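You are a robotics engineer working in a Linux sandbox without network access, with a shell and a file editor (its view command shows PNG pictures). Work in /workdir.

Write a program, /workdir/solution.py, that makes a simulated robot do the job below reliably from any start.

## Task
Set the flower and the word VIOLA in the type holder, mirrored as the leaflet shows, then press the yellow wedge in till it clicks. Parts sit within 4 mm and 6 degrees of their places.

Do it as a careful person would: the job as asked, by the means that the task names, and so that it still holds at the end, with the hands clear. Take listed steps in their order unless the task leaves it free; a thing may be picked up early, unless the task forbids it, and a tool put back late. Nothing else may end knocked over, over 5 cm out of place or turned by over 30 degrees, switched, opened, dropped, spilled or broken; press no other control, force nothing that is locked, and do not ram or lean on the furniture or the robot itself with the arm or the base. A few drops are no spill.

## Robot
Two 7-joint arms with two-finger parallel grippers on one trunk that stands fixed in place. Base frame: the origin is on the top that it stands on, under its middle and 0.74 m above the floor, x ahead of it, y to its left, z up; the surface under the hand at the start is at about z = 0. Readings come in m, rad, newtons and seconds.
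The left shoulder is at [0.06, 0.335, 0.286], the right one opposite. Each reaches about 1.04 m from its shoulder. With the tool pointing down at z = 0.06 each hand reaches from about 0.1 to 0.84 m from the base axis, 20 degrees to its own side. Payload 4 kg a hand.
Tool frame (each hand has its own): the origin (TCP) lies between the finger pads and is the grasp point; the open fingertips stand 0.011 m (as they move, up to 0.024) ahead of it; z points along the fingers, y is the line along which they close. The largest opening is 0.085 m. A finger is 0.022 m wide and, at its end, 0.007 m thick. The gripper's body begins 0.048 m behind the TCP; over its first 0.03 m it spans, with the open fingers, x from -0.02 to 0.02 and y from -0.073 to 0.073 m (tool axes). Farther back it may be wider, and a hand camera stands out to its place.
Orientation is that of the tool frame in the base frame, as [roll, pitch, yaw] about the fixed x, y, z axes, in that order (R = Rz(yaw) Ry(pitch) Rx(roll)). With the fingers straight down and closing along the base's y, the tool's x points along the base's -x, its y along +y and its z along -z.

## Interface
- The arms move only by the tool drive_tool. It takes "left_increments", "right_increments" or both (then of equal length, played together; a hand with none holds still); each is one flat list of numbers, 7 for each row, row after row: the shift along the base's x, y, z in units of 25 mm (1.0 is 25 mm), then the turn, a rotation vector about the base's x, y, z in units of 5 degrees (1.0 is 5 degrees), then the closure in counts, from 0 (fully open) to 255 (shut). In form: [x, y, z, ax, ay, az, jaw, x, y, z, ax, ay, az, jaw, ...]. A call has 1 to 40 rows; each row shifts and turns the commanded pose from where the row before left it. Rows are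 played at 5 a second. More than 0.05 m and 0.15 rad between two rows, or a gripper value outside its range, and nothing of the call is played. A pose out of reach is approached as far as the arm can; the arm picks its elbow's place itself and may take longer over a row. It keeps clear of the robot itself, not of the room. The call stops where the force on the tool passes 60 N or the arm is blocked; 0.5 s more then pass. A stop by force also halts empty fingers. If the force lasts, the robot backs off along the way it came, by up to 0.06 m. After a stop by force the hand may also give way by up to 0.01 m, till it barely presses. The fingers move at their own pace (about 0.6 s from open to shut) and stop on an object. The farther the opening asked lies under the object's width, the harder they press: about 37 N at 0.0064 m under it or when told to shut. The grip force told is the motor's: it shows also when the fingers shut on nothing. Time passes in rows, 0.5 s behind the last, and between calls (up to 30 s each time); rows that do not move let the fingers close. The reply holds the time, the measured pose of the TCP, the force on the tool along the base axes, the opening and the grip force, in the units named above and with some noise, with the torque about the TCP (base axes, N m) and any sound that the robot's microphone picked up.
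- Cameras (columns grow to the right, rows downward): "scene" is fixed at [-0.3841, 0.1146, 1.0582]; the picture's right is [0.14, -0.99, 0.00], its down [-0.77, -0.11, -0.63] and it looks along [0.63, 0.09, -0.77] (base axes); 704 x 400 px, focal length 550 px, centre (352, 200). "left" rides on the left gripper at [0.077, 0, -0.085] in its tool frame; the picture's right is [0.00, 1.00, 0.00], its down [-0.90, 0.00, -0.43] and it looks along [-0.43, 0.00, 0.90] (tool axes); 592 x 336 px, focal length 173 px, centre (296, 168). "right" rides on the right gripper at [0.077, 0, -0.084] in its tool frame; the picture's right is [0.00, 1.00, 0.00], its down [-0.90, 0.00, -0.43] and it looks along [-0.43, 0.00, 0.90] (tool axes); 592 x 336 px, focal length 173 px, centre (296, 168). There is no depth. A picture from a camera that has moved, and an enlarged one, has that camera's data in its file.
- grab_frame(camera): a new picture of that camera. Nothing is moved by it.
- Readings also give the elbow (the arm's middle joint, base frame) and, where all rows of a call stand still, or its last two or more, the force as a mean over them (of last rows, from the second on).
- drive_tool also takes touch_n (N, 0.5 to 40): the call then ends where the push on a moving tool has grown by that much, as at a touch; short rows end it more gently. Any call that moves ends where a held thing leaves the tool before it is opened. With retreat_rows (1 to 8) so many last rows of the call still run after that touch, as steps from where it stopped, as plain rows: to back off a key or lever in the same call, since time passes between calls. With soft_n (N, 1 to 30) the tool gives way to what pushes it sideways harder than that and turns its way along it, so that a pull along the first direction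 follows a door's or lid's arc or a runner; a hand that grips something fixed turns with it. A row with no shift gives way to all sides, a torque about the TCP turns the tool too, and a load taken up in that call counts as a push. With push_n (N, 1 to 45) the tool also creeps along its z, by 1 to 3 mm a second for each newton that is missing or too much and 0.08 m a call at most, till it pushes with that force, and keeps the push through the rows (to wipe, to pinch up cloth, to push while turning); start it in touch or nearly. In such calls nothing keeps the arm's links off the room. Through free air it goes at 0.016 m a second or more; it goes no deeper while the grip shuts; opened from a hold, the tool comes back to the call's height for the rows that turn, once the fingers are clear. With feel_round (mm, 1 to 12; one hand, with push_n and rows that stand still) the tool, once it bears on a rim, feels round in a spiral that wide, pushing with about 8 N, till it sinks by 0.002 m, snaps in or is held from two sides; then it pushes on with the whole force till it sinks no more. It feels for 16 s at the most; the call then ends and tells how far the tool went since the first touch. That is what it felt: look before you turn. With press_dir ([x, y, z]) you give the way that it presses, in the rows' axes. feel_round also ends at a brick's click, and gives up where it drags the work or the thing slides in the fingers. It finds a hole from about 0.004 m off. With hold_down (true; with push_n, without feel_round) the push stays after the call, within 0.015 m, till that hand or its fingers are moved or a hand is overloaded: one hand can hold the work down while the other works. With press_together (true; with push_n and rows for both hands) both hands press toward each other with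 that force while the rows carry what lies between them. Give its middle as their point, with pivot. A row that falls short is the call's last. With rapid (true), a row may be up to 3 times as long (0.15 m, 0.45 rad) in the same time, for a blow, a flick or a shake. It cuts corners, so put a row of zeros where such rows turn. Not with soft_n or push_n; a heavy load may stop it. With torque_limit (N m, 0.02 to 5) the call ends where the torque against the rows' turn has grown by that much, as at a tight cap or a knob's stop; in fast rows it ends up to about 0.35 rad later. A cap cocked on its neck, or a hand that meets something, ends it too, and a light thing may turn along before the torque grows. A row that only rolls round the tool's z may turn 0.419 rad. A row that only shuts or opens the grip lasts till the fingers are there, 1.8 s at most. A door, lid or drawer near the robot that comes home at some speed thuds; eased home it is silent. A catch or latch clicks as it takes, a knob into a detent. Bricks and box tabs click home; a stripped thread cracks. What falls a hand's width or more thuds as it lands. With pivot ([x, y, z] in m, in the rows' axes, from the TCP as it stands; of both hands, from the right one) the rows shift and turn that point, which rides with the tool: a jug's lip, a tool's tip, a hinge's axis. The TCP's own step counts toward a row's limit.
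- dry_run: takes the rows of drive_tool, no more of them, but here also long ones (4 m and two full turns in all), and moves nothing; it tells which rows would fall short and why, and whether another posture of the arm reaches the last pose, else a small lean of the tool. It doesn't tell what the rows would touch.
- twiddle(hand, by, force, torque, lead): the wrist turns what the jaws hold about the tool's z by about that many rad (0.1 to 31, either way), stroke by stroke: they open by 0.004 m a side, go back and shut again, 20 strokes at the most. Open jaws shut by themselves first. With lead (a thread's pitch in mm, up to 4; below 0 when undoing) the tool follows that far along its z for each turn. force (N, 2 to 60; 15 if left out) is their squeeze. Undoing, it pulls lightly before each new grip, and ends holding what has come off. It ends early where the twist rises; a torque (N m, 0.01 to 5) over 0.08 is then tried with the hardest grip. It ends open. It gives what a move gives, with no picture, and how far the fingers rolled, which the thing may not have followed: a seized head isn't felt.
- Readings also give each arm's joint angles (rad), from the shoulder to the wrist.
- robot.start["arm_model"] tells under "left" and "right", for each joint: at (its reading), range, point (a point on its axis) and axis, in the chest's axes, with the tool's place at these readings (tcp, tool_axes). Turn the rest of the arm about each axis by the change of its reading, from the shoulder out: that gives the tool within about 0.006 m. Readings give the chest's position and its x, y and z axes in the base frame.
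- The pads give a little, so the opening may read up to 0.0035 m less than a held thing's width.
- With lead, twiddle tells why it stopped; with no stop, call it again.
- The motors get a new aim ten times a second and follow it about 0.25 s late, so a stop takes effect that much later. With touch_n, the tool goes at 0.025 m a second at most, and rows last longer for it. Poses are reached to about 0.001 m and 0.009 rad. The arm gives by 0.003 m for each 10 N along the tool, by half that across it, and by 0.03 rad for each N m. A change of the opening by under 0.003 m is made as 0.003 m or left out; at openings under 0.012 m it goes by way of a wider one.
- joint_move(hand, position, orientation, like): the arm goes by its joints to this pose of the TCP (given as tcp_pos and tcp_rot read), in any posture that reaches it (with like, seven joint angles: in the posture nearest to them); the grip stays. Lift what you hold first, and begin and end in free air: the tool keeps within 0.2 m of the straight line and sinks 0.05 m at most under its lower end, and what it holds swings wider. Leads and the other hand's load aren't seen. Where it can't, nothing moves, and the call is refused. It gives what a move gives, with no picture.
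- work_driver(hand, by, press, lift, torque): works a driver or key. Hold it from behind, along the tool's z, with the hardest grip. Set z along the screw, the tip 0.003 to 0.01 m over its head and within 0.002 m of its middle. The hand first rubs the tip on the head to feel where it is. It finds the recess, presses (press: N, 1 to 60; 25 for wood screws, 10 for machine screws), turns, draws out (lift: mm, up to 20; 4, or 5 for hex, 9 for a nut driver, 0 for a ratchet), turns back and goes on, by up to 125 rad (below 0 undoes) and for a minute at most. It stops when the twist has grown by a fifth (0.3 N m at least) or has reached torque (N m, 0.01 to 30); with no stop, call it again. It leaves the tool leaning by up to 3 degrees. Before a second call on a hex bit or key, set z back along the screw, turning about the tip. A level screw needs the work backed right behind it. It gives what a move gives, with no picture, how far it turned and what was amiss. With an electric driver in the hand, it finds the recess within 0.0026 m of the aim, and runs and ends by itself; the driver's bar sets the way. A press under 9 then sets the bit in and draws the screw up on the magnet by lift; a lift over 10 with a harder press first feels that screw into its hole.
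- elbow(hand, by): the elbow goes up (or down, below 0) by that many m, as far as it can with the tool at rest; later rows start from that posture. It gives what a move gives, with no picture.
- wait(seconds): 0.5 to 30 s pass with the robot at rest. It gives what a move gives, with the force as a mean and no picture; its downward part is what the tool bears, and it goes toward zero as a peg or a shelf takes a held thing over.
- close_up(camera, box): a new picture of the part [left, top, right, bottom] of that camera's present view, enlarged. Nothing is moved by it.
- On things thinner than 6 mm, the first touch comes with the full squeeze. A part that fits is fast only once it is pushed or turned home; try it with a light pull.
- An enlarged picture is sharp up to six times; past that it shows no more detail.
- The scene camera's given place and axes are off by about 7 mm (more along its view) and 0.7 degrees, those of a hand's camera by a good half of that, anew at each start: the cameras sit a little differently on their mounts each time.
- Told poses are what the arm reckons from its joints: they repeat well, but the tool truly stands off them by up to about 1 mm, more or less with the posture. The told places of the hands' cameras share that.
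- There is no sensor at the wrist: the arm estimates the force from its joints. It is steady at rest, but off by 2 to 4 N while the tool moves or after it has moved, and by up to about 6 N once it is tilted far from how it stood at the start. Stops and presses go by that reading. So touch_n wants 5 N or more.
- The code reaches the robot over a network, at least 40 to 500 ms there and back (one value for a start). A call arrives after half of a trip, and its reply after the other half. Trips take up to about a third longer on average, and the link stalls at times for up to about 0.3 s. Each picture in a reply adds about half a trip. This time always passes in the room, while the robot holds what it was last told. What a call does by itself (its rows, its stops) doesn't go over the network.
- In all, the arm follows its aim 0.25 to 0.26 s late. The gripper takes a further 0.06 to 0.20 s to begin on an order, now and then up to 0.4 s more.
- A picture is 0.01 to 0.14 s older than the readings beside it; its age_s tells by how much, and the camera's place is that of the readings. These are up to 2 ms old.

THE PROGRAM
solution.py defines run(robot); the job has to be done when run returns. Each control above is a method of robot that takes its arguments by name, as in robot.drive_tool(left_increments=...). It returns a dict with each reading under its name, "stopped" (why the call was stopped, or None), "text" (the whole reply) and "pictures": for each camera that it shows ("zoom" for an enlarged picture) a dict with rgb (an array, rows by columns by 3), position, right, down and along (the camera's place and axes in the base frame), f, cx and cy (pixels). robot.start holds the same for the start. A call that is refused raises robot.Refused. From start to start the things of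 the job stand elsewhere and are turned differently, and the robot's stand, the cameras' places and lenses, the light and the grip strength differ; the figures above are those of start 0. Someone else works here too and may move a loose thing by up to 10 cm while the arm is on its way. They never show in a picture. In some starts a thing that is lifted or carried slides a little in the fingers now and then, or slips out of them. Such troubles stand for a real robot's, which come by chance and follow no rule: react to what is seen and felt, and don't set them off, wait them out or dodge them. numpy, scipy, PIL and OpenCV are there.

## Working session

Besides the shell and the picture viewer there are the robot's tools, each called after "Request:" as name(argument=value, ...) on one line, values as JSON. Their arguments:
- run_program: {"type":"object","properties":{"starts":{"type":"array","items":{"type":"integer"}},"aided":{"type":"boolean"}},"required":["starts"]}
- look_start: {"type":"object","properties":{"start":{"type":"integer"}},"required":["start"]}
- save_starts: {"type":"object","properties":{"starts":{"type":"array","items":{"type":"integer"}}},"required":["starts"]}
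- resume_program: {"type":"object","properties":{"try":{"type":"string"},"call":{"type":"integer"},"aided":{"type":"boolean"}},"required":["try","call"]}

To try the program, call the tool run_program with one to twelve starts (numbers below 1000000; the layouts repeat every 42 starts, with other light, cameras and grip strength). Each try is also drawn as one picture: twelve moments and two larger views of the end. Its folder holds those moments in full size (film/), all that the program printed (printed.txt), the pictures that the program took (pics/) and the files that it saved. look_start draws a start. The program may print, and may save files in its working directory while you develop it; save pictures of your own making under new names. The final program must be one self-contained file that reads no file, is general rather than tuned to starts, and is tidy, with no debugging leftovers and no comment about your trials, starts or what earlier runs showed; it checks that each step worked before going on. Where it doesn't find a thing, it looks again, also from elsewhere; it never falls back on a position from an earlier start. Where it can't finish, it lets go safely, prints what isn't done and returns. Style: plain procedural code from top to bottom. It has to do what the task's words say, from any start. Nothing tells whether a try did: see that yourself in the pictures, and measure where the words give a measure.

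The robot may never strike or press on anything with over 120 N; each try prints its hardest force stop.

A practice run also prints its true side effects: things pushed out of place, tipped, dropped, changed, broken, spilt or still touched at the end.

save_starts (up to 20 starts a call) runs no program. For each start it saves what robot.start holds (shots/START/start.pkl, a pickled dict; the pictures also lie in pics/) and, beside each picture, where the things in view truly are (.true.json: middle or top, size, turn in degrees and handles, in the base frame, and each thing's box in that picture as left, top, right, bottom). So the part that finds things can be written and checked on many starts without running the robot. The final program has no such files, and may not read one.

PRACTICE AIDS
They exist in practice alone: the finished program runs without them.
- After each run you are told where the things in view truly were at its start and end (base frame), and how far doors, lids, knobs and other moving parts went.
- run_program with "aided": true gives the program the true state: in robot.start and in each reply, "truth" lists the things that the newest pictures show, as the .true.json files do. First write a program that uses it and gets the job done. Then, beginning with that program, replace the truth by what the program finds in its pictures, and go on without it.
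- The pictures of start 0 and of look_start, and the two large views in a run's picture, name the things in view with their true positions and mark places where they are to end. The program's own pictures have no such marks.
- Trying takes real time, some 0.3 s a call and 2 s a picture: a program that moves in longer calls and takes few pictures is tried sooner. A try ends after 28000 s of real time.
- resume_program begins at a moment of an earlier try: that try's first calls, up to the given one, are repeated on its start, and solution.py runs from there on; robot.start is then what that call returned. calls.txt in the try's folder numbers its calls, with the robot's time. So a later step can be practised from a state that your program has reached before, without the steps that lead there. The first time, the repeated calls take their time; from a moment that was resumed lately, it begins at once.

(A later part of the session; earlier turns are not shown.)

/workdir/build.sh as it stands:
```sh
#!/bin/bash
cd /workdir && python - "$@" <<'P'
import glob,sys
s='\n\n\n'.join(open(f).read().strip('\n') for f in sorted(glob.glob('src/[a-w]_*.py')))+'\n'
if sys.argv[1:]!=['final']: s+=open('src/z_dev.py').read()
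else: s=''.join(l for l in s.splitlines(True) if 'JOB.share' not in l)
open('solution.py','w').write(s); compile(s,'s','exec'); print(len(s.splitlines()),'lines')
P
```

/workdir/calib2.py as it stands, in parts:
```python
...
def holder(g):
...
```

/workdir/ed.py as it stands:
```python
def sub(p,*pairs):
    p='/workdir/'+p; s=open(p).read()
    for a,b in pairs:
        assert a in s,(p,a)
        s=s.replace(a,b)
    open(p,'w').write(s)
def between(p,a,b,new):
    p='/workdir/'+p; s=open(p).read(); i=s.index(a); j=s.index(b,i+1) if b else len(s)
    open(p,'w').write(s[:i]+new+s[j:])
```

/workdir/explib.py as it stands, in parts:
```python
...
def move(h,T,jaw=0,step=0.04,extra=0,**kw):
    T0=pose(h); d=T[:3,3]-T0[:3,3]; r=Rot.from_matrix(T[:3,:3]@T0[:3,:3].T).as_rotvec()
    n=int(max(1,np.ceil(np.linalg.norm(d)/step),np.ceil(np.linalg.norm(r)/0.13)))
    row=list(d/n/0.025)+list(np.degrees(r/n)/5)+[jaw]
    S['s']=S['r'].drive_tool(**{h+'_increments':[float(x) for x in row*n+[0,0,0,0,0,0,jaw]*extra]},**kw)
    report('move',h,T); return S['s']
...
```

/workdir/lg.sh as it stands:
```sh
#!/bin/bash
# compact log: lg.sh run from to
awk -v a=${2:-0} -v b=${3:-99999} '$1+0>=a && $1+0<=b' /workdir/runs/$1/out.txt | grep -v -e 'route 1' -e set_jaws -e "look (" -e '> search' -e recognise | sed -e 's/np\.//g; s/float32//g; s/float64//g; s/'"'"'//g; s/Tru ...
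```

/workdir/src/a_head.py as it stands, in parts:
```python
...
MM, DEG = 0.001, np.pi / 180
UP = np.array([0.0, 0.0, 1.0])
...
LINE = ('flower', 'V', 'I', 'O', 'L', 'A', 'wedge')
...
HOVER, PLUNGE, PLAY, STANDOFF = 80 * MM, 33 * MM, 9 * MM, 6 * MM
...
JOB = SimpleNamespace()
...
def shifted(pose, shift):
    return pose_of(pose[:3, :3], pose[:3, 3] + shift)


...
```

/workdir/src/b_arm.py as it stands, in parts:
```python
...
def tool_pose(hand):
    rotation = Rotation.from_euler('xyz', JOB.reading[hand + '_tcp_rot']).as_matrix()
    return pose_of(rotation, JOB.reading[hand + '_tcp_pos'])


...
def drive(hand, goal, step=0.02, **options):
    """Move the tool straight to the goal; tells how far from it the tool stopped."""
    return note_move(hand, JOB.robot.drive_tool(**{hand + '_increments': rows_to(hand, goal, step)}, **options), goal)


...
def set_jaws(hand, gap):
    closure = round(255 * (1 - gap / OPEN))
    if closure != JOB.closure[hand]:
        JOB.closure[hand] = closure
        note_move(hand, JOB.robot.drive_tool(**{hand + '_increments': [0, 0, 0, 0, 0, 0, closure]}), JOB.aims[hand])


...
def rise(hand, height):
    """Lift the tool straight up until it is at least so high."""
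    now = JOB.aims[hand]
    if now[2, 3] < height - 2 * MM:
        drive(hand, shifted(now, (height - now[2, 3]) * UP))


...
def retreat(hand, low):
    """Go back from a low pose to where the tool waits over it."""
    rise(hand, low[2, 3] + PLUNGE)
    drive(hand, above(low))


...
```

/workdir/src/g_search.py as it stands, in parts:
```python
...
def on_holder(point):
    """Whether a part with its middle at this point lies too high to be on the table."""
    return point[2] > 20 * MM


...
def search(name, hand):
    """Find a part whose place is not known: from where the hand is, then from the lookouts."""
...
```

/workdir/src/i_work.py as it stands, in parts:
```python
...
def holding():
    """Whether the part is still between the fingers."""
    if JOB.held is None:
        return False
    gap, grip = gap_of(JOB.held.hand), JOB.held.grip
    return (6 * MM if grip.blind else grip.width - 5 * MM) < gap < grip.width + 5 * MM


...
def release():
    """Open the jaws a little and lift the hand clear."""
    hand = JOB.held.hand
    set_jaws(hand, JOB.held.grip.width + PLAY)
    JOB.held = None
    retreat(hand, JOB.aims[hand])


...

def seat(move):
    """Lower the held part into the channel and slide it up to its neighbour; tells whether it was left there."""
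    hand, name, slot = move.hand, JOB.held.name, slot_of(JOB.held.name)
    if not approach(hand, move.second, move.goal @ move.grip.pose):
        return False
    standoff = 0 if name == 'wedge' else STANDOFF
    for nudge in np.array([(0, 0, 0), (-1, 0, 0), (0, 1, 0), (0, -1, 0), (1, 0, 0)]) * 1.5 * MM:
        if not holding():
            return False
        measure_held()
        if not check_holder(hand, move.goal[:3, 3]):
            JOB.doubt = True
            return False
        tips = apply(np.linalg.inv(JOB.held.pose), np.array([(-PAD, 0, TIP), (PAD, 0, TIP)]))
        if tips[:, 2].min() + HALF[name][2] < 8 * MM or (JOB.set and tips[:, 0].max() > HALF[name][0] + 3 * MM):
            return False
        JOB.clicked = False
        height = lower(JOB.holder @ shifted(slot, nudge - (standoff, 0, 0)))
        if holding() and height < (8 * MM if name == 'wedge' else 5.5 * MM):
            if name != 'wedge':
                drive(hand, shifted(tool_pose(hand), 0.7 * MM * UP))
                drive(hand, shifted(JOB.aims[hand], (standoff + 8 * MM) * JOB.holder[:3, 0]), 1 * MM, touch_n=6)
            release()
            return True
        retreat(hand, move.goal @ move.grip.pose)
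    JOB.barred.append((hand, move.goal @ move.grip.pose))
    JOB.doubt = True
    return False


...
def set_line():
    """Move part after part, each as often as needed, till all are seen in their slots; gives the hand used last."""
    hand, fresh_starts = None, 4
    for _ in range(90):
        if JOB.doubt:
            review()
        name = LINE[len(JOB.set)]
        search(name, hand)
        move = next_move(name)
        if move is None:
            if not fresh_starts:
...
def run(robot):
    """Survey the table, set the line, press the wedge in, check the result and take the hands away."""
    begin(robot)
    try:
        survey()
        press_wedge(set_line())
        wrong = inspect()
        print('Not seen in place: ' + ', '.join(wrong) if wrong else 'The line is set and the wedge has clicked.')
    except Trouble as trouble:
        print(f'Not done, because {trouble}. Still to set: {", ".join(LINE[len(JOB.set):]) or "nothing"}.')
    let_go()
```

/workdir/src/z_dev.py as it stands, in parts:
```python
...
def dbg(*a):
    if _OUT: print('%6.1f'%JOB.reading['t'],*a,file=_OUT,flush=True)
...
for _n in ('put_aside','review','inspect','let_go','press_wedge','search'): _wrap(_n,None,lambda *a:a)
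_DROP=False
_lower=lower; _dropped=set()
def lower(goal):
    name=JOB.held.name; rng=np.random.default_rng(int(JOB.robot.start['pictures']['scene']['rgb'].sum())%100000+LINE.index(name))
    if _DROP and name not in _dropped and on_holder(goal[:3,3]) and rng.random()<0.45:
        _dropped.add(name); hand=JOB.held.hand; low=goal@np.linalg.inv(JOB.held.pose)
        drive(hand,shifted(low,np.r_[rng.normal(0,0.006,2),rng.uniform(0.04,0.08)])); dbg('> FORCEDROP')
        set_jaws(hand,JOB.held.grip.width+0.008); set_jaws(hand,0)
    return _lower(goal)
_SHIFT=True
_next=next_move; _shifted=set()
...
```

```bash
cd /workdir; python sm.py 029 | sed -E 's/>inspect( ok\([^)]*\)){7}/>inspect7/; s/>inspect( ok\([^)]*\))*/>insp/g' | cut -c1-1100; grep SHIFTED runs/029*/out.txt
```

```text
029_start93  fl0:-0.6/-0.33
  77:V[r 0] notake 99:[r 0] notake 110:[rx 10>10] h-0.2 157:[r 0] SLIP notravel noseat 175:[r 0] slid(0.0,-4.5,0) h0.0 ok(0.0) Il0:0.6/-0.32 Ol-20:-0.6/0.37 Ll0:-0.2/-0.99
  300:A[l 0] slid(-1.0,-3.5,-0) h-0.1 ok(0.33)
  331:w[l 50>-40] h-0.5 376:[r 0] h1.2 ok(0.0) >press_wedge {['heard: snap']} >insp7 >let_go END t422.6 cpu47
029_start94 
  27:f[r 0] h-0.9 ok(0.0) >SHIFTED
  78:V[r -30] {["right hand out of reach, approached as far as th} slid(-0.0,-0.0,-6) NOFIT noseat >put_aside h-0.4 >review >insp 118:[r 0] h-0.2 ok(-0.33) Ir20:-1.5/-0.61 Or0:-0.2/-0.33 Lr0:-0.8/-0.65 Ar0:-0.0/-0.33
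  289:w[rx 0>0] h-0.1 316:[r -40>50] h1.2 353:[r 0] h0.2 ok(0.0) >press_wedge {['heard: snap']} >insp7 >let_go END t401.1 cpu37
029_start95 
  25:f[r 0] h-0.6 ok(0.0) >SHIFTED
  82:V[l 40>40] h0.3 119:[l -10] NOFIT noseat >put_aside h0.9 >review >insp 155:[l -20] h0.3 ok(-0.37) Ir0:-1.2/-0.33 Or0:-0.4/-0.0 Lr0:-0.6/-1.31
  278:A[r 0] h-0.4 ok(-0.0) >SHIFTED
  312:w[rx 0>0] h0.0 337:[l -40>50] notake 368:[r -40>50] notake 385:[r -40>50] h0.9 420:[r 0] h25.4 h25.3 NOFIT noseat >put_aside h-0.8 >review >insp 464:[r 0] h-0.0 ok(0.0) >press_wedge {['heard: snap']} >insp7 >let_go END t515.3 cpu64
029_start96 
  26:f[r 0] slid(-0.0,-3.5,0) h-0.9 ok(0.0)
  80:V[r 0] h-0.5 ok(-0.33) >SHIFTED
  116:I[r 0] NOFIT noseat >put_aside h-0.3 >review >insp 155:[r 0] h-0.4 ok(-0.0) >SHIFTED
  185:O[r 0] NOFIT noseat >put_aside h-0.1 >review >insp 217:[r 0] notake 233:[r 10] notake 244:[r 0] h-0.4 ok(0.0) Lr-10:-0.7/0.0 Ar10:-0.8/0.0
  351:w[l -40>50] h0.6 393:[r 0] SLIP notravel noseat 417:[r 0] h1.0 ok(0.0) >press_wedge {['heard: snap']} >insp7 >let_go END t458.4 cpu47
029_start97  >SHIFTED
  30:f[r 0] NOFIT noseat >put_aside h-0.8 >review >insp 98:[l 0] h-0.6 ok(0.0)
  136:V[r 0] h-0.1 ok(-0.0) >SHIFTED
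  180:I[r 10] NOFIT noseat >put_aside h-0.0 >review >insp 223:[r 0] h0.9 ok(-0.68) >SHIFTED
  261:O[r 20] NOFIT noseat >put_aside h-0.1 >review >insp 299:[r 0] notake 321:[r 10] notake 323:[r 0] h-0.4 ok(-0.0) >SHIFTED
  355:L[r 0] NOFIT noseat >put_aside h0.2 >review >insp 403:[r 0] h-0.6 ok(-0.0) >SHIFTED
  443:A[r 0] NOFIT noseat >put_aside h-0.4 >review >insp 490:[r 0] h0.2 ok(-0.66) >SHIFTED
  526:w[rx 0>0] h0.4 562:[r -40>50] h1.5 606:[r 0] NOFIT noseat >put_aside h0.3 >review >insp 646:[r 0] h0.7 ok(0.0) >press_wedge {['heard: snap']} >insp7 >let_go END t701.1 cpu47
029_start98  >SHIFTED fl0:-1.5/0.99
  94:V[l 0] h0.3 ok(0.99) >SHIFTED
  133:I[r 0] NOFIT noseat >put_aside h-0.6 >review NOFIT notravel NOFIT NOFIT NOFIT notravel NOFIT NOFIT NOFIT NOFIT >let_go END t265.3 cpu20
runs/029_start94/out.txt:  78.3 > SHIFTED -23 0 -5
runs/029_start95/out.txt:  82.2 > SHIFTED -13 59 0
runs/029_start95/out.txt: 311.7 > SHIFTED 22 0 -9
runs/029_start96/out.txt: 115.8 > SHIFTED -61 0 11
runs/029_start96/out.txt: 185.3 > SHIFTED -19 32 0
runs/029_start97/out.txt:  30.2 > SHIFTED -38 0 0
runs/029_start97/out.txt: 179.7 > SHIFTED 9 41 0
runs/029_start97/out.txt: 261.2 > SHIFTED -61 0 0
runs/029_start97/out.txt: 354.7 > SHIFTED -52 3 0
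runs/029_start97/out.txt: 442.9 > SHIFTED 46 -44 6
runs/029_start97/out.txt: 526.5 > SHIFTED 49 -23 0
runs/029_start98/out.txt:  29.0 > SHIFTED -45 0 0
runs/029_start98/out.txt: 132.8 > SHIFTED -22 -1 0
```

```bash
cd /workdir && python - <<'P'
import glob,re,numpy as np
R=[]
for f in sorted(glob.glob('runs/02[1-9]_start*/out.txt')):
    L=[l for l in open(f) if 'TEXT' not in l]
    for i,l in enumerate(L):
        if ' lower ' in l and i+2<len(L) and ' drive ' in L[i+1] and ' drive ' in L[i+2] and "touch_n': 6" in L[i+2]:
            e=eval(re.search(r"'err', (\[.*?\])",L[i+2])[1]); R.append((np.hypot(*e[:2]),'STOP' in L[i+2],f[5:-8],l[:7].strip()))
d=np.array([r[0] for r in R]); print(len(R),np.histogram(d,np.arange(0,16))[0])
for r in R:
    if not r[1] or r[0]<4 or r[0]>12.5: print(r)
P
W=220 ./lg.sh 029_start98 28 140 | grep -v "route\|travel" | cut -c1-200
```

```text
415 [  1   1   0   3  17  35 103 137  79  32   3   4   0   0   0]
(np.float64(4.295346318982906), False, '021_start27', '570.4')
(np.float64(4.801041553663121), False, '024_start55', '354.4')
(np.float64(3.8600518131237567), True, '026_start72', '183.7')
(np.float64(3.5355339059327378), True, '026_start86', '243.0')
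(np.float64(3.4655446902326914), False, '026_start90', '328.3')
(np.float64(4.6), False, '028_start83', '160.4')
(np.float64(1.140175425099138), False, '029_start98', '84.4')
(np.float64(0.5385164807134504), False, '029_start98', '124.0')
  29.0 fit_holder (True, [0.86, 10.0], (326.0 132.8 -0.0|-0.0 0.0 135.1), TE(3.0 1.8|0.1) z14.0) 
  29.0 fit_holder (True, [0.86, 10.0], (326.0 132.8 -0.0|-0.0 0.0 135.1), TE(3.0 1.8|0.1) z14.0) 
  29.0 identify [463.0, 158.0] False None [(V, (463.0 158.4 11.8|0.0 -0.0 -28.8), 0.86, TE(3.0 1.4|-0.8) z13.0)]
  29.0 identify [164.0, 327.0] True None [(wedge, (162.1 326.8 7.8|-95.9 -90.0 0.0), 0.99, TE(3.1 0.8|0.1) z8.0)]
  29.0 identify [440.0, 399.0] False None [(T, (439.6 398.8 11.8|0.0 0.0 -129.3), 0.81, )]
  29.0 identify [389.0, 293.0] False None [(flower, (389.1 293.6 11.8|0.0 0.0 25.6), 0.85, TE(3.1 1.6|-0.4) z13.0)]
  29.0 identify [369.0, 204.0] False None [(L, (369.1 205.1 11.8|0.0 0.0 -149.5), 0.84, TE(3.1 1.1|0.5) z13.0)]
  29.0 identify [220.0, 88.0] False None [(A, (219.9 87.8 11.8|-0.0 0.0 9.4), 0.77, TE(3.9 1.8|0.4) z13.0)]
  29.0 identify [314.0, 324.0] False None [(O, (314.4 324.0 11.8|-0.0 -0.0 110.6), 0.73, TE(3.4 1.0|-1.4) z13.0)]
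  29.0 identify [144.0, 102.0] False None [(F, (144.0 102.0 11.8|0.0 -0.0 -141.1), 0.73, )]
  29.0 identify [294.0, 266.0] False None [(I, (294.6 266.6 11.8|0.0 0.0 108.1), 0.66, TE(2.6 1.6|0.1) z13.0)]
  29.0 > SHIFTED -45 0 0
  29.0 next_move (flower, left, sets, 28, 0, 0, (389.1 293.6 11.8|0.0 0.0 25.6), (318.0 140.7 28.0|-0.0 0.0 135.1), 1.3) 
  58.4 identify [385.0, 292.0] False None [(flower, (384.9 291.8 11.8|0.0 -0.0 25.8), 0.92, TE(-1.1 -0.2|-0.2) z13.0)]
  64.0 drive (l, z35.8, err, [-0.5, -0.4, -0.4], F, [0.9, -1.1, 3.6], gap, 0.0374, , {touch_n: 7}) 
  68.2 take (flower, True) 
  77.4 measure_held ([0.9, (1.0 -0.0 -1.0|-0.0 -0.0 0.0)], TE(0.2 0.1|-0.1) z109.0) 
  77.4 fit_holder (True, [0.51, -3.0], (355.6 99.2 0.0|-0.0 -0.0 135.0), TE(32.6 -31.8|0.0) z14.0) 
  84.4 drive (l, z44.0, err, [0.4, -0.3, 7.5], F, [-0.6, 1.0, 2.6], gap, 0.028, STOP, {touch_n: 6}) 
  84.4 lower -1.5 
  89.4 drive (l, z52.2, err, [-0.7, 0.9, -0.0], F, [1.7, -1.3, 0.0], gap, 0.028, , {touch_n: 6}) 
  93.5 seat True 
  93.5 seen_set (flower, True, [0.9, 0.99, -0.0], TE(28.0 -27.2|0.0) z14.0) 
  93.5 next_move (V, left, sets, 28, 0, 0, (463.0 158.4 11.8|0.0 -0.0 -28.8), (326.6 128.2 28.0|-0.0 -0.0 135.0), 1.1) 
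  96.5 identify [461.0, 157.0] False None [(V, (461.3 156.9 11.8|0.0 0.0 -28.5), 0.84, TE(1.3 -0.1|-0.5) z13.0)]
 102.1 drive (l, z35.8, err, [-0.1, 0.8, -0.3], F, [2.2, -1.2, 0.5], gap, 0.0367, , {touch_n: 7}) 
 106.2 take (V, True) 
 117.1 measure_held ([0.87, (-0.5 -0.0 0.5|0.0 0.0 -0.0)], TE(-0.8 0.7|-0.8) z109.0) 
 117.1 fit_holder (True, [0.57, 0.84], (351.1 103.9 0.0|-0.0 -0.0 135.1), TE(28.1 -27.1|0.1) z14.0) 
 124.0 drive (l, z42.5, err, [0.1, -0.4, 9.3], F, [0.4, 0.9, 1.7], gap, 0.028, STOP, {touch_n: 6}) 
 124.0 lower 0.3 
 128.7 drive (l, z52.5, err, [-0.5, 0.2, 0.2], F, [0.9, -0.6, -0.2], gap, 0.028, , {touch_n: 6}) 
 132.8 seat True 
 132.8 seen_set (V, True, [0.86, 0.99, 0.01], TE(23.6 -22.6|0.1) z14.0) 
 132.8 > SHIFTED -22 -1 0
 132.8 next_move (I, right, sets, 28, 0, 0, (294.6 266.6 11.8|0.0 0.0 108.1), (350.4 106.7 28.0|-0.0 -0.0 135.1), 1.8) 
```

```bash
cd /workdir && python - <<'P'
from ed import sub
sub('src/i_work.py',
 ("def seat(move):\n",'''def slide_home(hand):
    """Slide the held block along the channel; tells whether it came up against its neighbour or the stop."""
    drive(hand, shifted(tool_pose(hand), 0.7 * MM * UP))
    beyond = shifted(JOB.aims[hand], (STANDOFF + 10 * MM) * JOB.holder[:3, 0])
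    return drive(hand, beyond, 1 * MM, touch_n=6) > 2.5 * MM


def seat(move):
'''),
 ("""        if holding() and height < (8 * MM if name == 'wedge' else 5.5 * MM):
            if name != 'wedge':
                drive(hand, shifted(tool_pose(hand), 0.7 * MM * UP))
                drive(hand, shifted(JOB.aims[hand], (standoff + 8 * MM) * JOB.holder[:3, 0]), 1 * MM, touch_n=6)
            release()
            return True
        retreat(hand, move.goal @ move.grip.pose)
""","""        lowered = holding() and height < (8 * MM if name == 'wedge' else 5.5 * MM)
        if lowered and (name == 'wedge' or slide_home(hand)):
            release()
            return True
        retreat(hand, move.goal @ move.grip.pose)
        if lowered:
            break
"""))
P
./build.sh; sed -n '/^def seat/,/^def offset_of/p' src/i_work.py
```

```text
1566 lines
def seat(move):
    """Lower the held part into the channel and slide it up to its neighbour; tells whether it was left there."""
    hand, name, slot = move.hand, JOB.held.name, slot_of(JOB.held.name)
    if not approach(hand, move.second, move.goal @ move.grip.pose):
        return False
    standoff = 0 if name == 'wedge' else STANDOFF
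    for nudge in np.array([(0, 0, 0), (-1, 0, 0), (0, 1, 0), (0, -1, 0), (1, 0, 0)]) * 1.5 * MM:
        if not holding():
            return False
        measure_held()
        if not check_holder(hand, move.goal[:3, 3]):
            JOB.doubt = True
            return False
        tips = apply(np.linalg.inv(JOB.held.pose), np.array([(-PAD, 0, TIP), (PAD, 0, TIP)]))
        if tips[:, 2].min() + HALF[name][2] < 8 * MM or (JOB.set and tips[:, 0].max() > HALF[name][0] + 3 * MM):
            return False
        JOB.clicked = False
        height = lower(JOB.holder @ shifted(slot, nudge - (standoff, 0, 0)))
        lowered = holding() and height < (8 * MM if name == 'wedge' else 5.5 * MM)
        if lowered and (name == 'wedge' or slide_home(hand)):
            release()
            return True
        retreat(hand, move.goal @ move.grip.pose)
        if lowered:
            break
    JOB.barred.append((hand, move.goal @ move.grip.pose))
    JOB.doubt = True
    return False


def offset_of(view, name, least):
```

Request:
run_program(starts=[98,99,100,101,102,103,104,105], aided=true)

```text
start 98: the program ran to its end; ended at 619 s after 330 calls; force stops 0; side effects: none; picture: runs/030_start98/film.png
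truly, at the start (base frame, m): type holder middle [0.323, 0.131, 0.014], turned 135.0 degrees; flower block middle [0.386, 0.292, 0.013], turned 26.0 degrees; letter v block middle [0.46, 0.157, 0.013], turned -28.0 degrees; letter i block middle [0.292, 0.265, 0.013], turned -72.0 degrees; letter o block middle [0.311, 0.323, 0.013], turned 112.0 degrees; letter l block middle [0.366, 0.204, 0.013], turned -150.0 degrees; letter a block middle [0.216, 0.086, 0.013], turned 9.0 degrees; leaflet middle [0.622, 0.022, 0.133], turned -135.0 degrees; letter f block middle [0.14, 0.1, 0.013], turned -141.0 degrees; letter t block middle [0.437, 0.398, 0.013], turned -131.0 degrees
truly, at the end (base frame, m): type holder middle [0.323, 0.131, 0.014], turned 135.0 degrees; flower block middle [0.284, 0.171, 0.029], turned 135.0 degrees; letter v block middle [0.299, 0.156, 0.029], turned 135.0 degrees; letter i block middle [0.31, 0.144, 0.029], turned -45.0 degrees; letter o block middle [0.323, 0.132, 0.029], turned 134.0 degrees; letter l block middle [0.337, 0.118, 0.029], turned 135.0 degrees; letter a block middle [0.351, 0.104, 0.029], turned 135.0 degrees; yellow wedge middle [0.365, 0.09, 0.031], turned 135.0 degrees
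The line is set and the wedge has clicked.

start 99: the program ran to its end; ended at 496 s after 279 calls; force stops 0; side effects: none; picture: runs/030_start99/film.png
truly, at the start (base frame, m): type holder middle [0.235, 0.151, 0.014], turned -100.0 degrees; flower block middle [0.231, 0.312, 0.013], turned -90.0 degrees; letter v block middle [0.373, 0.227, 0.013], turned 104.0 degrees; letter i block middle [0.413, 0.133, 0.013], turned -35.0 degrees; letter o block middle [0.32, 0.161, 0.013], turned -76.0 degrees; letter l block middle [0.125, 0.114, 0.013], turned -45.0 degrees; letter a block middle [0.403, 0.268, 0.013], turned -88.0 degrees; yellow wedge middle [0.343, 0.021, 0.008], turned 21.0 degrees; leaflet middle [0.581, 0.139, 0.133], turned -95.0 degrees; letter f block middle [0.228, -0.03, 0.013], turned -96.0 degrees; letter t block middle [0.228, 0.39, 0.013], turned -86.0 degrees
truly, at the end (base frame, m): type holder middle [0.235, 0.151, 0.014], turned -100.0 degrees; flower block middle [0.226, 0.095, 0.029], turned -100.0 degrees; letter v block middle [0.229, 0.116, 0.029], turned -100.0 degrees; letter i block middle [0.232, 0.133, 0.029], turned -100.0 degrees; letter o block middle [0.236, 0.15, 0.029], turned -100.0 degrees; letter l block middle [0.239, 0.17, 0.029], turned -100.0 degrees; letter a block middle [0.242, 0.189, 0.029], turned -100.0 degrees; yellow wedge middle [0.245, 0.209, 0.031], turned -100.0 degrees
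The wedge slipped out of the fingers and is sought again.
The wedge slipped out of the fingers and is sought again.
The line is set and the wedge has clicked.

start 100: the program ran to its end; ended at 589 s after 360 calls; force stops 0; side effects: none; picture: runs/030_start100/film.png
truly, at the start (base frame, m): type holder middle [0.265, -0.193, 0.014], turned -172.0 degrees; flower block middle [0.133, 0.113, 0.013], turned 0.0 degrees; letter v block middle [0.366, 0.15, 0.013], turned -119.0 degrees; letter i block middle [0.296, -0.347, 0.013], turned -100.0 degrees; letter l block middle [0.194, 0.032, 0.013], turned -116.0 degrees; letter a block middle [0.241, -0.052, 0.013], turned 115.0 degrees; yellow wedge middle [0.303, 0.023, 0.008], turned -71.0 degrees; leaflet middle [0.506, -0.103, 0.133], turned -93.0 degrees; letter t block middle [0.178, 0.14, 0.013], turned -86.0 degrees
truly, at the end (base frame, m): type holder middle [0.265, -0.193, 0.014], turned -172.0 degrees; flower block middle [0.209, -0.2, 0.029], turned -172.0 degrees; letter v block middle [0.23, -0.197, 0.029], turned -172.0 degrees; letter i block middle [0.246, -0.195, 0.029], turned -172.0 degrees; letter o block middle [0.264, -0.193, 0.029], turned 8.0 degrees; letter l block middle [0.284, -0.19, 0.029], turned -172.0 degrees; letter a block middle [0.303, -0.188, 0.029], turned -172.0 degrees; yellow wedge middle [0.323, -0.185, 0.031], turned -173.0 degrees
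The line is set and the wedge has clicked.

start 101: the program ran to its end; ended at 592 s after 382 calls; force stops 0; side effects: none; picture: runs/030_start101/film.png
truly, at the start (base frame, m): type holder middle [0.19, -0.045, 0.014], turned 88.0 degrees; flower block middle [0.301, -0.034, 0.013], turned -117.0 degrees; letter v block middle [0.334, 0.217, 0.013], turned -59.0 degrees; letter i block middle [0.271, -0.161, 0.013], turned 102.0 degrees; letter o block middle [0.154, 0.104, 0.013], turned -43.0 degrees; letter l block middle [0.344, 0.145, 0.013], turned -151.0 degrees; letter a block middle [0.032, 0.102, 0.013], turned -81.0 degrees; yellow wedge middle [0.258, 0.177, 0.008], turned -149.0 degrees; leaflet middle [0.567, -0.035, 0.133], turned -91.0 degrees; letter f block middle [0.178, -0.18, 0.013], turned -96.0 degrees; letter t block middle [0.178, 0.24, 0.013], turned -86.0 degrees
truly, at the end (base frame, m): type holder middle [0.19, -0.045, 0.014], turned 88.0 degrees; flower block middle [0.191, 0.012, 0.029], turned 88.0 degrees; letter v block middle [0.19, -0.01, 0.029], turned 88.0 degrees; letter i block middle [0.19, -0.026, 0.029], turned 88.0 degrees; letter o block middle [0.19, -0.044, 0.029], turned -92.0 degrees; letter l block middle [0.189, -0.064, 0.029], turned 88.0 degrees; letter a block middle [0.188, -0.083, 0.029], turned 88.0 degrees; yellow wedge middle [0.188, -0.104, 0.031], turned 88.0 degrees
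The line is set and the wedge has clicked.

start 102: the program ran to its end; ended at 384 s after 267 calls; force stops 0; side effects: none; picture: runs/030_start102/film.png
truly, at the start (base frame, m): type holder middle [0.377, -0.077, 0.014], turned -172.0 degrees; flower block middle [0.291, -0.229, 0.013], turned -148.0 degrees; letter v block middle [0.316, 0.188, 0.013], turned 58.0 degrees; letter i block middle [0.18, 0.056, 0.013], turned -144.0 degrees; letter o block middle [0.239, 0.056, 0.013], turned -118.0 degrees; letter l block middle [0.437, 0.122, 0.013], turned -168.0 degrees; yellow wedge middle [0.385, 0.182, 0.008], turned 40.0 degrees; leaflet middle [0.597, -0.055, 0.133], turned -90.0 degrees; letter t block middle [0.228, 0.19, 0.013], turned -86.0 degrees; letter f block middle [0.228, -0.23, 0.013], turned -96.0 degrees
truly, at the end (base frame, m): type holder middle [0.377, -0.077, 0.014], turned -172.0 degrees; flower block middle [0.321, -0.085, 0.029], turned -172.0 degrees; letter v block middle [0.342, -0.082, 0.029], turned -172.0 degrees; letter i block middle [0.359, -0.08, 0.029], turned -172.0 degrees; letter o block middle [0.376, -0.078, 0.029], turned -172.0 degrees; letter l block middle [0.396, -0.075, 0.029], turned -172.0 degrees; letter a block middle [0.415, -0.072, 0.029], turned -172.0 degrees; yellow wedge middle [0.436, -0.069, 0.031], turned -172.0 degrees
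The line is set and the wedge has clicked.

start 103: the program ran to its end; ended at 380 s after 234 calls; force stops 0; side effects: none; picture: runs/030_start103/film.png
truly, at the start (base frame, m): type holder middle [0.242, -0.079, 0.014], turned 99.0 degrees; flower block middle [0.123, -0.133, 0.013], turned 94.0 degrees; letter v block middle [0.186, 0.066, 0.013], turned -86.0 degrees; letter i block middle [0.364, -0.114, 0.013], turned 138.0 degrees; letter o block middle [0.332, -0.064, 0.013], turned 100.0 degrees; letter l block middle [0.343, -0.227, 0.013], turned 82.0 degrees; letter a block middle [0.145, -0.014, 0.013], turned -125.0 degrees; yellow wedge middle [0.379, -0.01, 0.008], turned 108.0 degrees; leaflet middle [0.567, -0.111, 0.133], turned -80.0 degrees; letter f block middle [0.228, -0.33, 0.013], turned -96.0 degrees; letter t block middle [0.228, 0.09, 0.013], turned -86.0 degrees
truly, at the end (base frame, m): type holder middle [0.242, -0.079, 0.014], turned 99.0 degrees; flower block middle [0.233, -0.023, 0.029], turned 99.0 degrees; letter v block middle [0.237, -0.044, 0.029], turned 99.0 degrees; letter i block middle [0.239, -0.061, 0.029], turned 99.0 degrees; letter o block middle [0.242, -0.078, 0.029], turned 99.0 degrees; letter l block middle [0.245, -0.098, 0.029], turned 99.0 degrees; letter a block middle [0.248, -0.117, 0.029], turned 99.0 degrees; yellow wedge middle [0.251, -0.138, 0.031], turned 100.0 degrees
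The line is set and the wedge has clicked.

start 104: the program ran to its end; ended at 743 s after 426 calls; force stops 0; side effects: none; picture: runs/030_start104/film.png
truly, at the start (base frame, m): type holder middle [0.173, -0.177, 0.014], turned -95.0 degrees; flower block middle [0.222, -0.009, 0.013], turned 32.0 degrees; letter v block middle [0.289, -0.202, 0.013], turned 161.0 degrees; letter o block middle [0.161, -0.006, 0.013], turned -107.0 degrees; letter l block middle [0.065, -0.117, 0.013], turned -71.0 degrees; letter a block middle [0.308, -0.15, 0.013], turned 76.0 degrees; yellow wedge middle [0.297, -0.262, 0.008], turned 22.0 degrees; leaflet middle [0.503, -0.263, 0.133], turned -95.0 degrees; letter f block middle [0.178, -0.38, 0.013], turned -96.0 degrees
truly, at the end (base frame, m): type holder middle [0.173, -0.177, 0.014], turned -95.0 degrees; flower block middle [0.168, -0.234, 0.029], turned -95.0 degrees; letter v block middle [0.169, -0.212, 0.029], turned -95.0 degrees; letter i block middle [0.171, -0.196, 0.029], turned 85.0 degrees; letter o block middle [0.172, -0.178, 0.029], turned -95.0 degrees; letter l block middle [0.174, -0.158, 0.029], turned -95.0 degrees; letter a block middle [0.176, -0.139, 0.029], turned -95.0 degrees; yellow wedge middle [0.178, -0.119, 0.031], turned -95.0 degrees
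The line is set and the wedge has clicked.

start 105: the program ran to its end; ended at 463 s after 309 calls; force stops 0; side effects: none; picture: runs/030_start105/film.png
truly, at the start (base frame, m): type holder middle [0.263, -0.137, 0.014], turned -93.0 degrees; flower block middle [0.438, -0.097, 0.013], turned 0.0 degrees; letter v block middle [0.148, 0.16, 0.013], turned 81.0 degrees; letter i block middle [0.39, -0.259, 0.013], turned -131.0 degrees; letter o block middle [0.193, 0.002, 0.013], turned -97.0 degrees; letter l block middle [0.393, -0.205, 0.013], turned -47.0 degrees; letter a block middle [0.185, -0.074, 0.013], turned -77.0 degrees; yellow wedge middle [0.332, 0.2, 0.008], turned -175.0 degrees; leaflet middle [0.644, -0.043, 0.133], turned -88.0 degrees; letter f block middle [0.228, -0.33, 0.013], turned -96.0 degrees; letter t block middle [0.228, 0.09, 0.013], turned -86.0 degrees
truly, at the end (base frame, m): type holder middle [0.263, -0.137, 0.014], turned -93.0 degrees; flower block middle [0.26, -0.193, 0.029], turned -93.0 degrees; letter v block middle [0.261, -0.172, 0.029], turned -93.0 degrees; letter i block middle [0.262, -0.155, 0.029], turned -93.0 degrees; letter o block middle [0.264, -0.138, 0.029], turned -94.0 degrees; letter l block middle [0.265, -0.118, 0.029], turned -94.0 degrees; letter a block middle [0.265, -0.098, 0.029], turned -94.0 degrees; yellow wedge middle [0.267, -0.078, 0.031], turned 87.0 degrees
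The line is set and the wedge has clicked.
```

```bash
cd /workdir; python sm.py 030 | sed -E 's/>inspect( ok\([^)]*\)){7}/>inspect7/; s/>inspect( ok\([^)]*\))*/>insp/g' | cut -c1-900; grep SHIFTED runs/030*/out.txt | cut -c10- | tr '\n' ';'
```

```text
start100/out.txt:  26.3 > SHIFTED -2 -15 -11;start100/out.txt: 165.2 > SHIFTED 71 0 0;start100/out.txt: 245.3 > SHIFTED 41 66 -6;start100/out.txt: 386.6 > SHIFTED -20 0 3;start101/out.txt:  26.4 > SHIFTED -61 0 0;start101/out.txt: 137.1 > SHIFTED 62 0 0;start101/out.txt: 284.5 > SHIFTED 54 5 0;start101/out.txt: 388.3 > SHIFTED 44 -19 0;start101/out.txt: 474.0 > SHIFTED -40 0 7;start102/out.txt: 182.0 > SHIFTED -4 32 0;start102/out.txt: 255.2 > SHIFTED -74 0 0;start103/out.txt: 108.5 > SHIFTED -70 0 -3;start104/out.txt: 149.5 > SHIFTED 74 0 0;start104/out.txt: 243.3 > SHIFTED 77 -1 0;start104/out.txt: 359.6 > SHIFTED -71 0 -6;start104/out.txt: 433.0 > SHIFTED -66 0 0;start104/out.txt: 520.1 > SHIFTED 34 0 -5;start105/out.txt:  26.1 > SHIFTED 40 37 7;start105/out.txt: 113.5 > SHIFTED -14 -41 0;start105/out.txt: 195.2 > SHIFTED 77 17 0;start105/out.txt: 340.9 > SHIFTED -42 0 2;start98/out.txt:  29.1 > SHIFTED -45 0 0;start98/out.txt: 193.4 > SHIFTED -22 -1 0;start99/out.txt:  80.8 > SHIFTED 11 17 3;start99/out.txt: 134.5 > SHIFTED 68 0 0;start99/out.txt: 218.1 > SHIFTED -44 66 0;Traceback (most recent call last):
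  File "/workdir/sm.py", line 15, in <module>
    o.append(f"\n  {float(t):.0f}:{a[0][0]}" if not o or last!=a[0] else f" {float(t):.0f}:"); last=a[0]
                                                         ^^^^
NameError: name 'last' is not defined. Did you mean: 'list'?
```

```bash
cd /workdir && sed -i '1a last=None' sm.py && python sm.py 030 | sed -E 's/>inspect( ok\([^)]*\)){7}/>inspect7/; s/>inspect( ok\([^)]*\))*/>insp/g; s/NOFIT noseat >put_aside h[-0-9.]+ >review >insp/REC/g' | cut -c1-600
```

```text
030_start98  >SHIFTED
  29:f[l 0] h-0.7 noseat >put_aside h0.1 >review >insp 110:[r 0] h-0.3 ok(0.0)
  150:V[r 0] h-0.5 ok(0.0) >SHIFTED
  193:I[r 0] h0.7 noseat >put_aside h0.3 >review >insp 248:[r 0] h0.5 ok(0.0) Or0:-0.5/0.0
  319:L[l 0] notake 342:[l 0] notake 364:[l 0] h-0.1 ok(0.0) Ar0:-0.3/-0.33
  446:w[l 50>-40] {["left hand out of reach, approached as far as the} {["left hand out of reach, approached as far as the} {["left hand out of reach, approached as far as the} notake 473:[rx -20>-20] {["left hand out of reach, approached as far as the} h-0.5 518:[l -40>50] h1.1 566:[l 0] h0.1 ok(0.0) >press_wedge {['heard: snap']} >insp7 >let_go END t619.0 cpu48
030_start99 
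  28:f[r 0] h0.2 ok(0.0) >SHIFTED
  81:V[r 0] h25.2 slid(-0.0,0.0,6) h0.7 ok(0.0) >SHIFTED
  134:I[l 0] REC 180:[r 0] h-0.7 ok(0.0) >SHIFTED NOPLAN Or0:-1.0/0.0 Lr0:-0.5/-0.33 Ar0:-0.3/0.0
  331:w[l 50>-40] DQ SLIP notravel nodown 374:[r -40>50] h2.6 426:[r 0] SLIP notravel noseat 446:[r 0] h0.7 ok(0.0) >press_wedge {['heard: snap']} >insp7 >let_go END t495.9 cpu47
030_start100  >SHIFTED
  26:f[r -10] REC 86:[r 20] h-0.7 ok(-0.0)
  123:V[l 0] h-0.3 ok(0.0) >SHIFTED
  165:I[l 10] REC 209:[l 10] h-0.4 ok(-0.31) >SHIFTED
  245:O[l -10] REC 309:[r 20] h-1.8 ok(-0.3)
  346:L[l 0] h-0.1 ok(0.0) >SHIFTED
  387:A[l 0] h10.8 h11.1 h10.9 h11.0 REC 457:[l 0] h0.1 ok(-0.33)
  487:w[r -40>50] h1.4 535:[l 0] h1.2 ok(0.0) >press_wedge {['heard: snap']} >insp7 >let_go END t589.1 cpu43
030_start101  >SHIFTED
  26:f[l 0] h-0.4 noseat >put_aside h-0.0 >review >insp 102:[r 0] DQ h-0.6 ok(0.0) >SHIFTED
  137:V[r 0] REC 181:[r 0] h0.0 ok(-0.33) Il0:-0.1/-0.33
  249:O[r 0] h-0.6 ok(-0.0) >SHIFTED
  284:L[l 0] h25.9 h25.8 h26.1 h26.0 h26.0 noseat >put_aside h0.0 >review >insp 356:[l 0] h0.0 ok(-0.0) >SHIFTED
  388:A[r 0] REC 441:[l 0] h-0.6 ok(0.33) >SHIFTED
  474:w[l -40>50] h1.4 514:[l 0] REC 548:[l 0] h1.1 ok(0.0) >press_wedge {['heard: snap']} >insp7 >let_go END t591.9 cpu49
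030_start102  fl0:-0.5/-0.0 Vr0:-1.3/-0.33 Ir0:-0.8/-0.64 Or0:-0.2/-0.33
  157:L[r 0] h-0.6 ok(-0.0) >SHIFTED
  182:A[l 0] REC 229:[r 0] h0.0 ok(-0.32) >SHIFTED
  255:w[lx 0 BLIND45] >put_aside h-4.5 >review >insp 287:[r 50>-40] h-1.1 335:[r 0] h0.9 ok(0.0) >press_wedge {['heard: snap']} >insp7 >let_go END t384.3 cpu41
030_start103  fl0:-0.6/0.0
  74:V[l -20] h0.7 ok(-0.75) >SHIFTED
  108:I[l 0] REC 147:[l 0] h-0.1 ok(-0.33) Ol0:-0.7/-0.0 Ll0:-0.7/-0.0 Al0:-2.1/0.66
  278:w[r -40>50] slid(-1.0,3.0,0) h5.8 324:[l 0] h0.7 ok(0.0) >press_wedge {['heard: snap']} >insp7 >let_go END t380.1 cpu36
030_start104  fl0:-0.6/-0.0
  106:V[l 0] h-0.7 ok(-0.33) >SHIFTED
  150:I[l -20] REC 206:[l 0] h0.3 ok(-0.33) >SHIFTED
  243:O[l 0] h25.6 h25.8 h25.5 h25.6 h25.1 noseat >put_aside h0.1 >review >insp 325:[l 0] h-0.7 ok(-0.65) >SHIFTED
  360:L[l 0] REC 397:[l 0] h-0.2 ok(-0.32) >SHIFTED
  433:A[l 0] REC 486:[l 0] h-0.8 ok(-0.33) >SHIFTED
  520:w[lx 0>0] h0.1 551:[l -40>50] h1.8 596:[l 0] h25.7 h25.7 h25.5 h25.4 h25.4 noseat >put_aside h-0.4 >review >insp MISFIT(8.43) ok(-0.66) ok(-0.32) 684:[l 0] h1.0 ok(0.0) >press_wedge {['heard: snap']} >insp MISFIT(8.43) ok(-0.28) ok(0.0) ok(-0.32) >let_go END t742.8 cpu57
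030_start105  >SHIFTED
  26:f[l 0] REC 84:[l 0] h-0.4 ok(0.0) >SHIFTED
  114:V[r 20] NOFIT noseat >put_aside slid(-1.0,-3.0,0) h0.0 >review >insp 166:[l 0] h-0.4 ok(-0.33) >SHIFTED
  195:I[l 0] REC 229:[l 0] h-0.0 ok(-0.32) Ol0:-0.5/-0.0 Ll0:-0.2/-0.65
  314:A[l 0] h-0.9 ok(-0.0) >SHIFTED
  341:w[l -40>50] h0.8 381:[l 0] REC 414:[r 0] h0.5 ok(0.0) >press_wedge {['heard: snap']} >insp7 >let_go END t463.1 cpu52
```

```bash
cd /workdir && python - <<'P'
from ed import sub
sub('src/z_dev.py',("_SHIFT=True","_SHIFT=False"),
 ("    return _lower(goal)\n","""    if _TOP and not _dropped and LINE.index(name)>=2+int(JOB.robot.start['pictures']['scene']['rgb'].sum())%5 and on_holder(goal[:3,3]):
        _dropped.add(name); hand=JOB.held.hand; low=goal@np.linalg.inv(JOB.held.pose)
        drive(hand,shifted(low,JOB.holder[:3,:3]@np.r_[rng.uniform(0.022,0.045),rng.normal(0,0.003),0.075]))
        drive(hand,shifted(JOB.aims[hand],-UP*rng.uniform(0.025,0.043))); dbg('> FORCEDROP')
        set_jaws(hand,JOB.held.grip.width+0.008); rise(hand,0.135); set_jaws(hand,0); return 0.08
    return _lower(goal)
"""),("_DROP=False\n","_DROP=False; _TOP=True\n"))
sub('src/i_work.py',("fresh_starts","relooks"),("    except Trouble as trouble:\n","    except (Trouble, robot.Refused) as trouble:\n"))
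P
./build.sh
```

```text
1571 lines
```

Request:
run_program(starts=[106,107,108,109,110,111], aided=true)

```text
start 106: the program ran to its end; ended at 254 s after 131 calls; force stops 0; side effects: none; picture: runs/031_start106/film.png
truly, at the start (base frame, m): type holder middle [0.295, 0.08, 0.014], turned -64.0 degrees; flower block middle [0.381, 0.319, 0.013], turned 156.0 degrees; letter v block middle [0.509, 0.218, 0.013], turned 102.0 degrees; letter i block middle [0.512, 0.346, 0.013], turned -121.0 degrees; letter o block middle [0.444, 0.181, 0.013], turned 67.0 degrees; letter l block middle [0.331, 0.28, 0.013], turned -45.0 degrees; letter a block middle [0.395, 0.126, 0.013], turned 92.0 degrees; yellow wedge middle [0.186, 0.322, 0.008], turned -116.0 degrees; letter t block middle [0.437, 0.397, 0.013], turned -131.0 degrees; leaflet middle [0.598, 0.05, 0.133], turned -132.0 degrees; letter f block middle [0.14, 0.1, 0.013], turned -141.0 degrees
truly, at the end (base frame, m): type holder middle [0.295, 0.08, 0.014], turned -64.0 degrees; flower block middle [0.32, 0.029, 0.029], turned -64.0 degrees; letter v block middle [0.31, 0.048, 0.029], turned -64.0 degrees; letter i block middle [0.316, 0.043, 0.056], turned 121.0 degrees; letter o block middle [0.444, 0.181, 0.013], turned 67.0 degrees; letter l block middle [0.331, 0.28, 0.013], turned -45.0 degrees; letter a block middle [0.395, 0.126, 0.013], turned 92.0 degrees; yellow wedge middle [0.186, 0.322, 0.008], turned -116.0 degrees
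The I slipped out of the fingers and is sought again.
Not done, because the I is not to be seen. Still to set: I, O, L, A, wedge.

start 107: the program ran to its end; ended at 371 s after 241 calls; force stops 0; side effects: none; picture: runs/031_start107/film.png
truly, at the start (base frame, m): type holder middle [0.283, -0.116, 0.014], turned 94.0 degrees; flower block middle [0.182, -0.276, 0.013], turned -172.0 degrees; letter v block middle [0.387, -0.172, 0.013], turned 78.0 degrees; letter i block middle [0.392, -0.119, 0.013], turned 168.0 degrees; letter o block middle [0.122, -0.005, 0.013], turned 157.0 degrees; letter l block middle [0.346, -0.347, 0.013], turned 179.0 degrees; letter a block middle [0.177, -0.224, 0.013], turned -13.0 degrees; yellow wedge middle [0.429, -0.015, 0.008], turned -117.0 degrees; letter t block middle [0.228, 0.09, 0.013], turned -86.0 degrees; leaflet middle [0.643, -0.153, 0.133], turned -92.0 degrees; yellow sieve middle [0.158, -0.785, 0.014], turned -90.0 degrees; letter f block middle [0.228, -0.33, 0.013], turned -96.0 degrees; leaflet middle [0.447, -1.0, 0.133], turned -90.0 degrees
truly, at the end (base frame, m): type holder middle [0.283, -0.116, 0.014], turned 94.0 degrees; flower block middle [0.279, -0.06, 0.029], turned 94.0 degrees; letter v block middle [0.28, -0.081, 0.029], turned 94.0 degrees; letter i block middle [0.281, -0.098, 0.029], turned -86.0 degrees; letter o block middle [0.282, -0.115, 0.029], turned 94.0 degrees; letter l block middle [0.284, -0.136, 0.029], turned 94.0 degrees; letter a block middle [0.285, -0.156, 0.029], turned 94.0 degrees; yellow wedge middle [0.287, -0.112, 0.051], turned 122.0 degrees
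The wedge slipped out of the fingers and is sought again.
Not done, because the wedge is not to be seen. Still to set: wedge.

start 108: the program ran to its end; ended at 378 s after 233 calls; force stops 0; side effects: none; picture: runs/031_start108/film.png
truly, at the start (base frame, m): type holder middle [0.314, 0.283, 0.014], turned -129.0 degrees; flower block middle [0.202, 0.349, 0.013], turned 67.0 degrees; letter v block middle [0.263, 0.438, 0.013], turned 123.0 degrees; letter i block middle [0.402, 0.205, 0.013], turned 53.0 degrees; letter o block middle [0.307, 0.14, 0.013], turned 154.0 degrees; letter l block middle [0.299, 0.399, 0.013], turned -93.0 degrees; letter a block middle [0.171, 0.166, 0.013], turned 68.0 degrees; yellow wedge middle [0.351, 0.192, 0.008], turned 136.0 degrees; leaflet middle [0.602, 0.003, 0.133], turned -142.0 degrees; letter f block middle [0.14, 0.1, 0.013], turned -141.0 degrees; letter t block middle [0.437, 0.398, 0.013], turned -131.0 degrees
truly, at the end (base frame, m): type holder middle [0.314, 0.283, 0.014], turned -129.0 degrees; flower block middle [0.279, 0.239, 0.029], turned -129.0 degrees; letter v block middle [0.292, 0.256, 0.029], turned -129.0 degrees; letter i block middle [0.303, 0.269, 0.029], turned 51.0 degrees; letter o block middle [0.314, 0.282, 0.029], turned -129.0 degrees; letter l block middle [0.327, 0.298, 0.029], turned -128.0 degrees; letter a block middle [0.339, 0.313, 0.029], turned -128.0 degrees; yellow wedge middle [0.352, 0.329, 0.031], turned -128.0 degrees
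The A slipped out of the fingers and is sought again.
The line is set and the wedge has clicked.

start 109: the program ran to its end; ended at 1215 s after 788 calls; force stops 0; side effects: none; picture: runs/031_start109/film.png
truly, at the start (base frame, m): type holder middle [0.179, 0.001, 0.014], turned 174.0 degrees; flower block middle [0.249, -0.215, 0.013], turned 72.0 degrees; letter v block middle [0.243, 0.121, 0.013], turned -26.0 degrees; letter i block middle [0.255, -0.086, 0.013], turned -130.0 degrees; letter o block middle [0.28, -0.147, 0.013], turned 118.0 degrees; letter l block middle [0.209, -0.116, 0.013], turned 167.0 degrees; letter a block middle [0.174, -0.216, 0.013], turned -164.0 degrees; yellow wedge middle [0.321, 0.15, 0.008], turned -34.0 degrees; leaflet middle [0.566, -0.133, 0.133], turned -81.0 degrees; letter t block middle [0.178, 0.14, 0.013], turned -86.0 degrees; letter f block middle [0.178, -0.28, 0.013], turned -96.0 degrees
truly, at the end (base frame, m): type holder middle [0.179, 0.001, 0.014], turned 174.0 degrees; flower block middle [0.123, 0.007, 0.029], turned 174.0 degrees; letter v block middle [0.144, 0.005, 0.029], turned 174.0 degrees; letter i block middle [0.161, 0.003, 0.029], turned 174.0 degrees; letter o block middle [0.178, 0.002, 0.029], turned 174.0 degrees; letter l block middle [0.198, -0.001, 0.029], turned 174.0 degrees; letter a block middle [0.217, -0.003, 0.029], turned 174.0 degrees; yellow wedge middle [0.205, 0.0, 0.058], turned 175.0 degrees
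The wedge slipped out of the fingers and is sought again.
The wedge slipped out of the fingers and is sought again.
Not done, because the wedge cannot be reached. Still to set: wedge.

start 110: the program did not end by itself; ended at 3672 s after 2509 calls; force stops 0; side effects: none; picture: runs/031_start110/film.png
truly, at the start (base frame, m): type holder middle [0.219, -0.062, 0.014], turned -94.0 degrees; flower block middle [0.312, -0.048, 0.013], turned -40.0 degrees; letter v block middle [0.225, 0.12, 0.013], turned 162.0 degrees; letter i block middle [-0.022, -0.168, 0.013], turned 111.0 degrees; letter o block middle [0.123, 0.033, 0.013], turned 110.0 degrees; letter l block middle [0.116, -0.069, 0.013], turned -156.0 degrees; letter a block middle [0.279, -0.194, 0.013], turned 3.0 degrees; yellow wedge middle [0.321, 0.075, 0.008], turned 77.0 degrees; leaflet middle [0.542, -0.075, 0.133], turned -104.0 degrees; letter t block middle [0.178, 0.14, 0.013], turned -86.0 degrees
truly, at the end (base frame, m): type holder middle [0.219, -0.062, 0.014], turned -94.0 degrees; flower block middle [0.215, -0.118, 0.029], turned -94.0 degrees; letter v block middle [0.217, -0.097, 0.029], turned -94.0 degrees; letter i block middle [0.218, -0.08, 0.029], turned 87.0 degrees; letter o block middle [0.219, -0.062, 0.029], turned 87.0 degrees; letter l block middle [0.223, -0.063, 0.056], turned -94.0 degrees; letter a block middle [0.279, -0.194, 0.013], turned 3.0 degrees; yellow wedge middle [0.321, 0.075, 0.008], turned 77.0 degrees
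The L slipped out of the fingers and is sought again.
Not done, because the L cannot be reached. Still to set: L, A, wedge.

start 111: the program ran to its end; ended at 286 s after 164 calls; force stops 0; side effects: none; picture: runs/031_start111/film.png
truly, at the start (base frame, m): type holder middle [0.339, 0.273, 0.014], turned -146.0 degrees; flower block middle [0.189, 0.334, 0.013], turned -21.0 degrees; letter v block middle [0.244, 0.306, 0.013], turned 93.0 degrees; letter o block middle [0.164, 0.266, 0.013], turned -15.0 degrees; letter l block middle [0.378, 0.159, 0.013], turned 124.0 degrees; letter a block middle [0.243, 0.164, 0.013], turned -125.0 degrees; yellow wedge middle [0.123, 0.164, 0.008], turned -117.0 degrees; leaflet middle [0.49, 0.003, 0.133], turned -144.0 degrees; letter t block middle [0.437, 0.398, 0.013], turned -131.0 degrees; letter f block middle [0.14, 0.1, 0.013], turned -141.0 degrees
truly, at the end (base frame, m): type holder middle [0.339, 0.273, 0.014], turned -146.0 degrees; flower block middle [0.293, 0.241, 0.029], turned -146.0 degrees; letter v block middle [0.311, 0.253, 0.029], turned -146.0 degrees; letter i block middle [0.325, 0.264, 0.029], turned 34.0 degrees; letter o block middle [0.319, 0.256, 0.056], turned -152.0 degrees; letter l block middle [0.378, 0.159, 0.013], turned 124.0 degrees; letter a block middle [0.243, 0.164, 0.013], turned -125.0 degrees; yellow wedge middle [0.123, 0.164, 0.008], turned -117.0 degrees
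The O slipped out of the fingers and is sought again.
Not done, because the O is not to be seen. Still to set: O, L, A, wedge.
```

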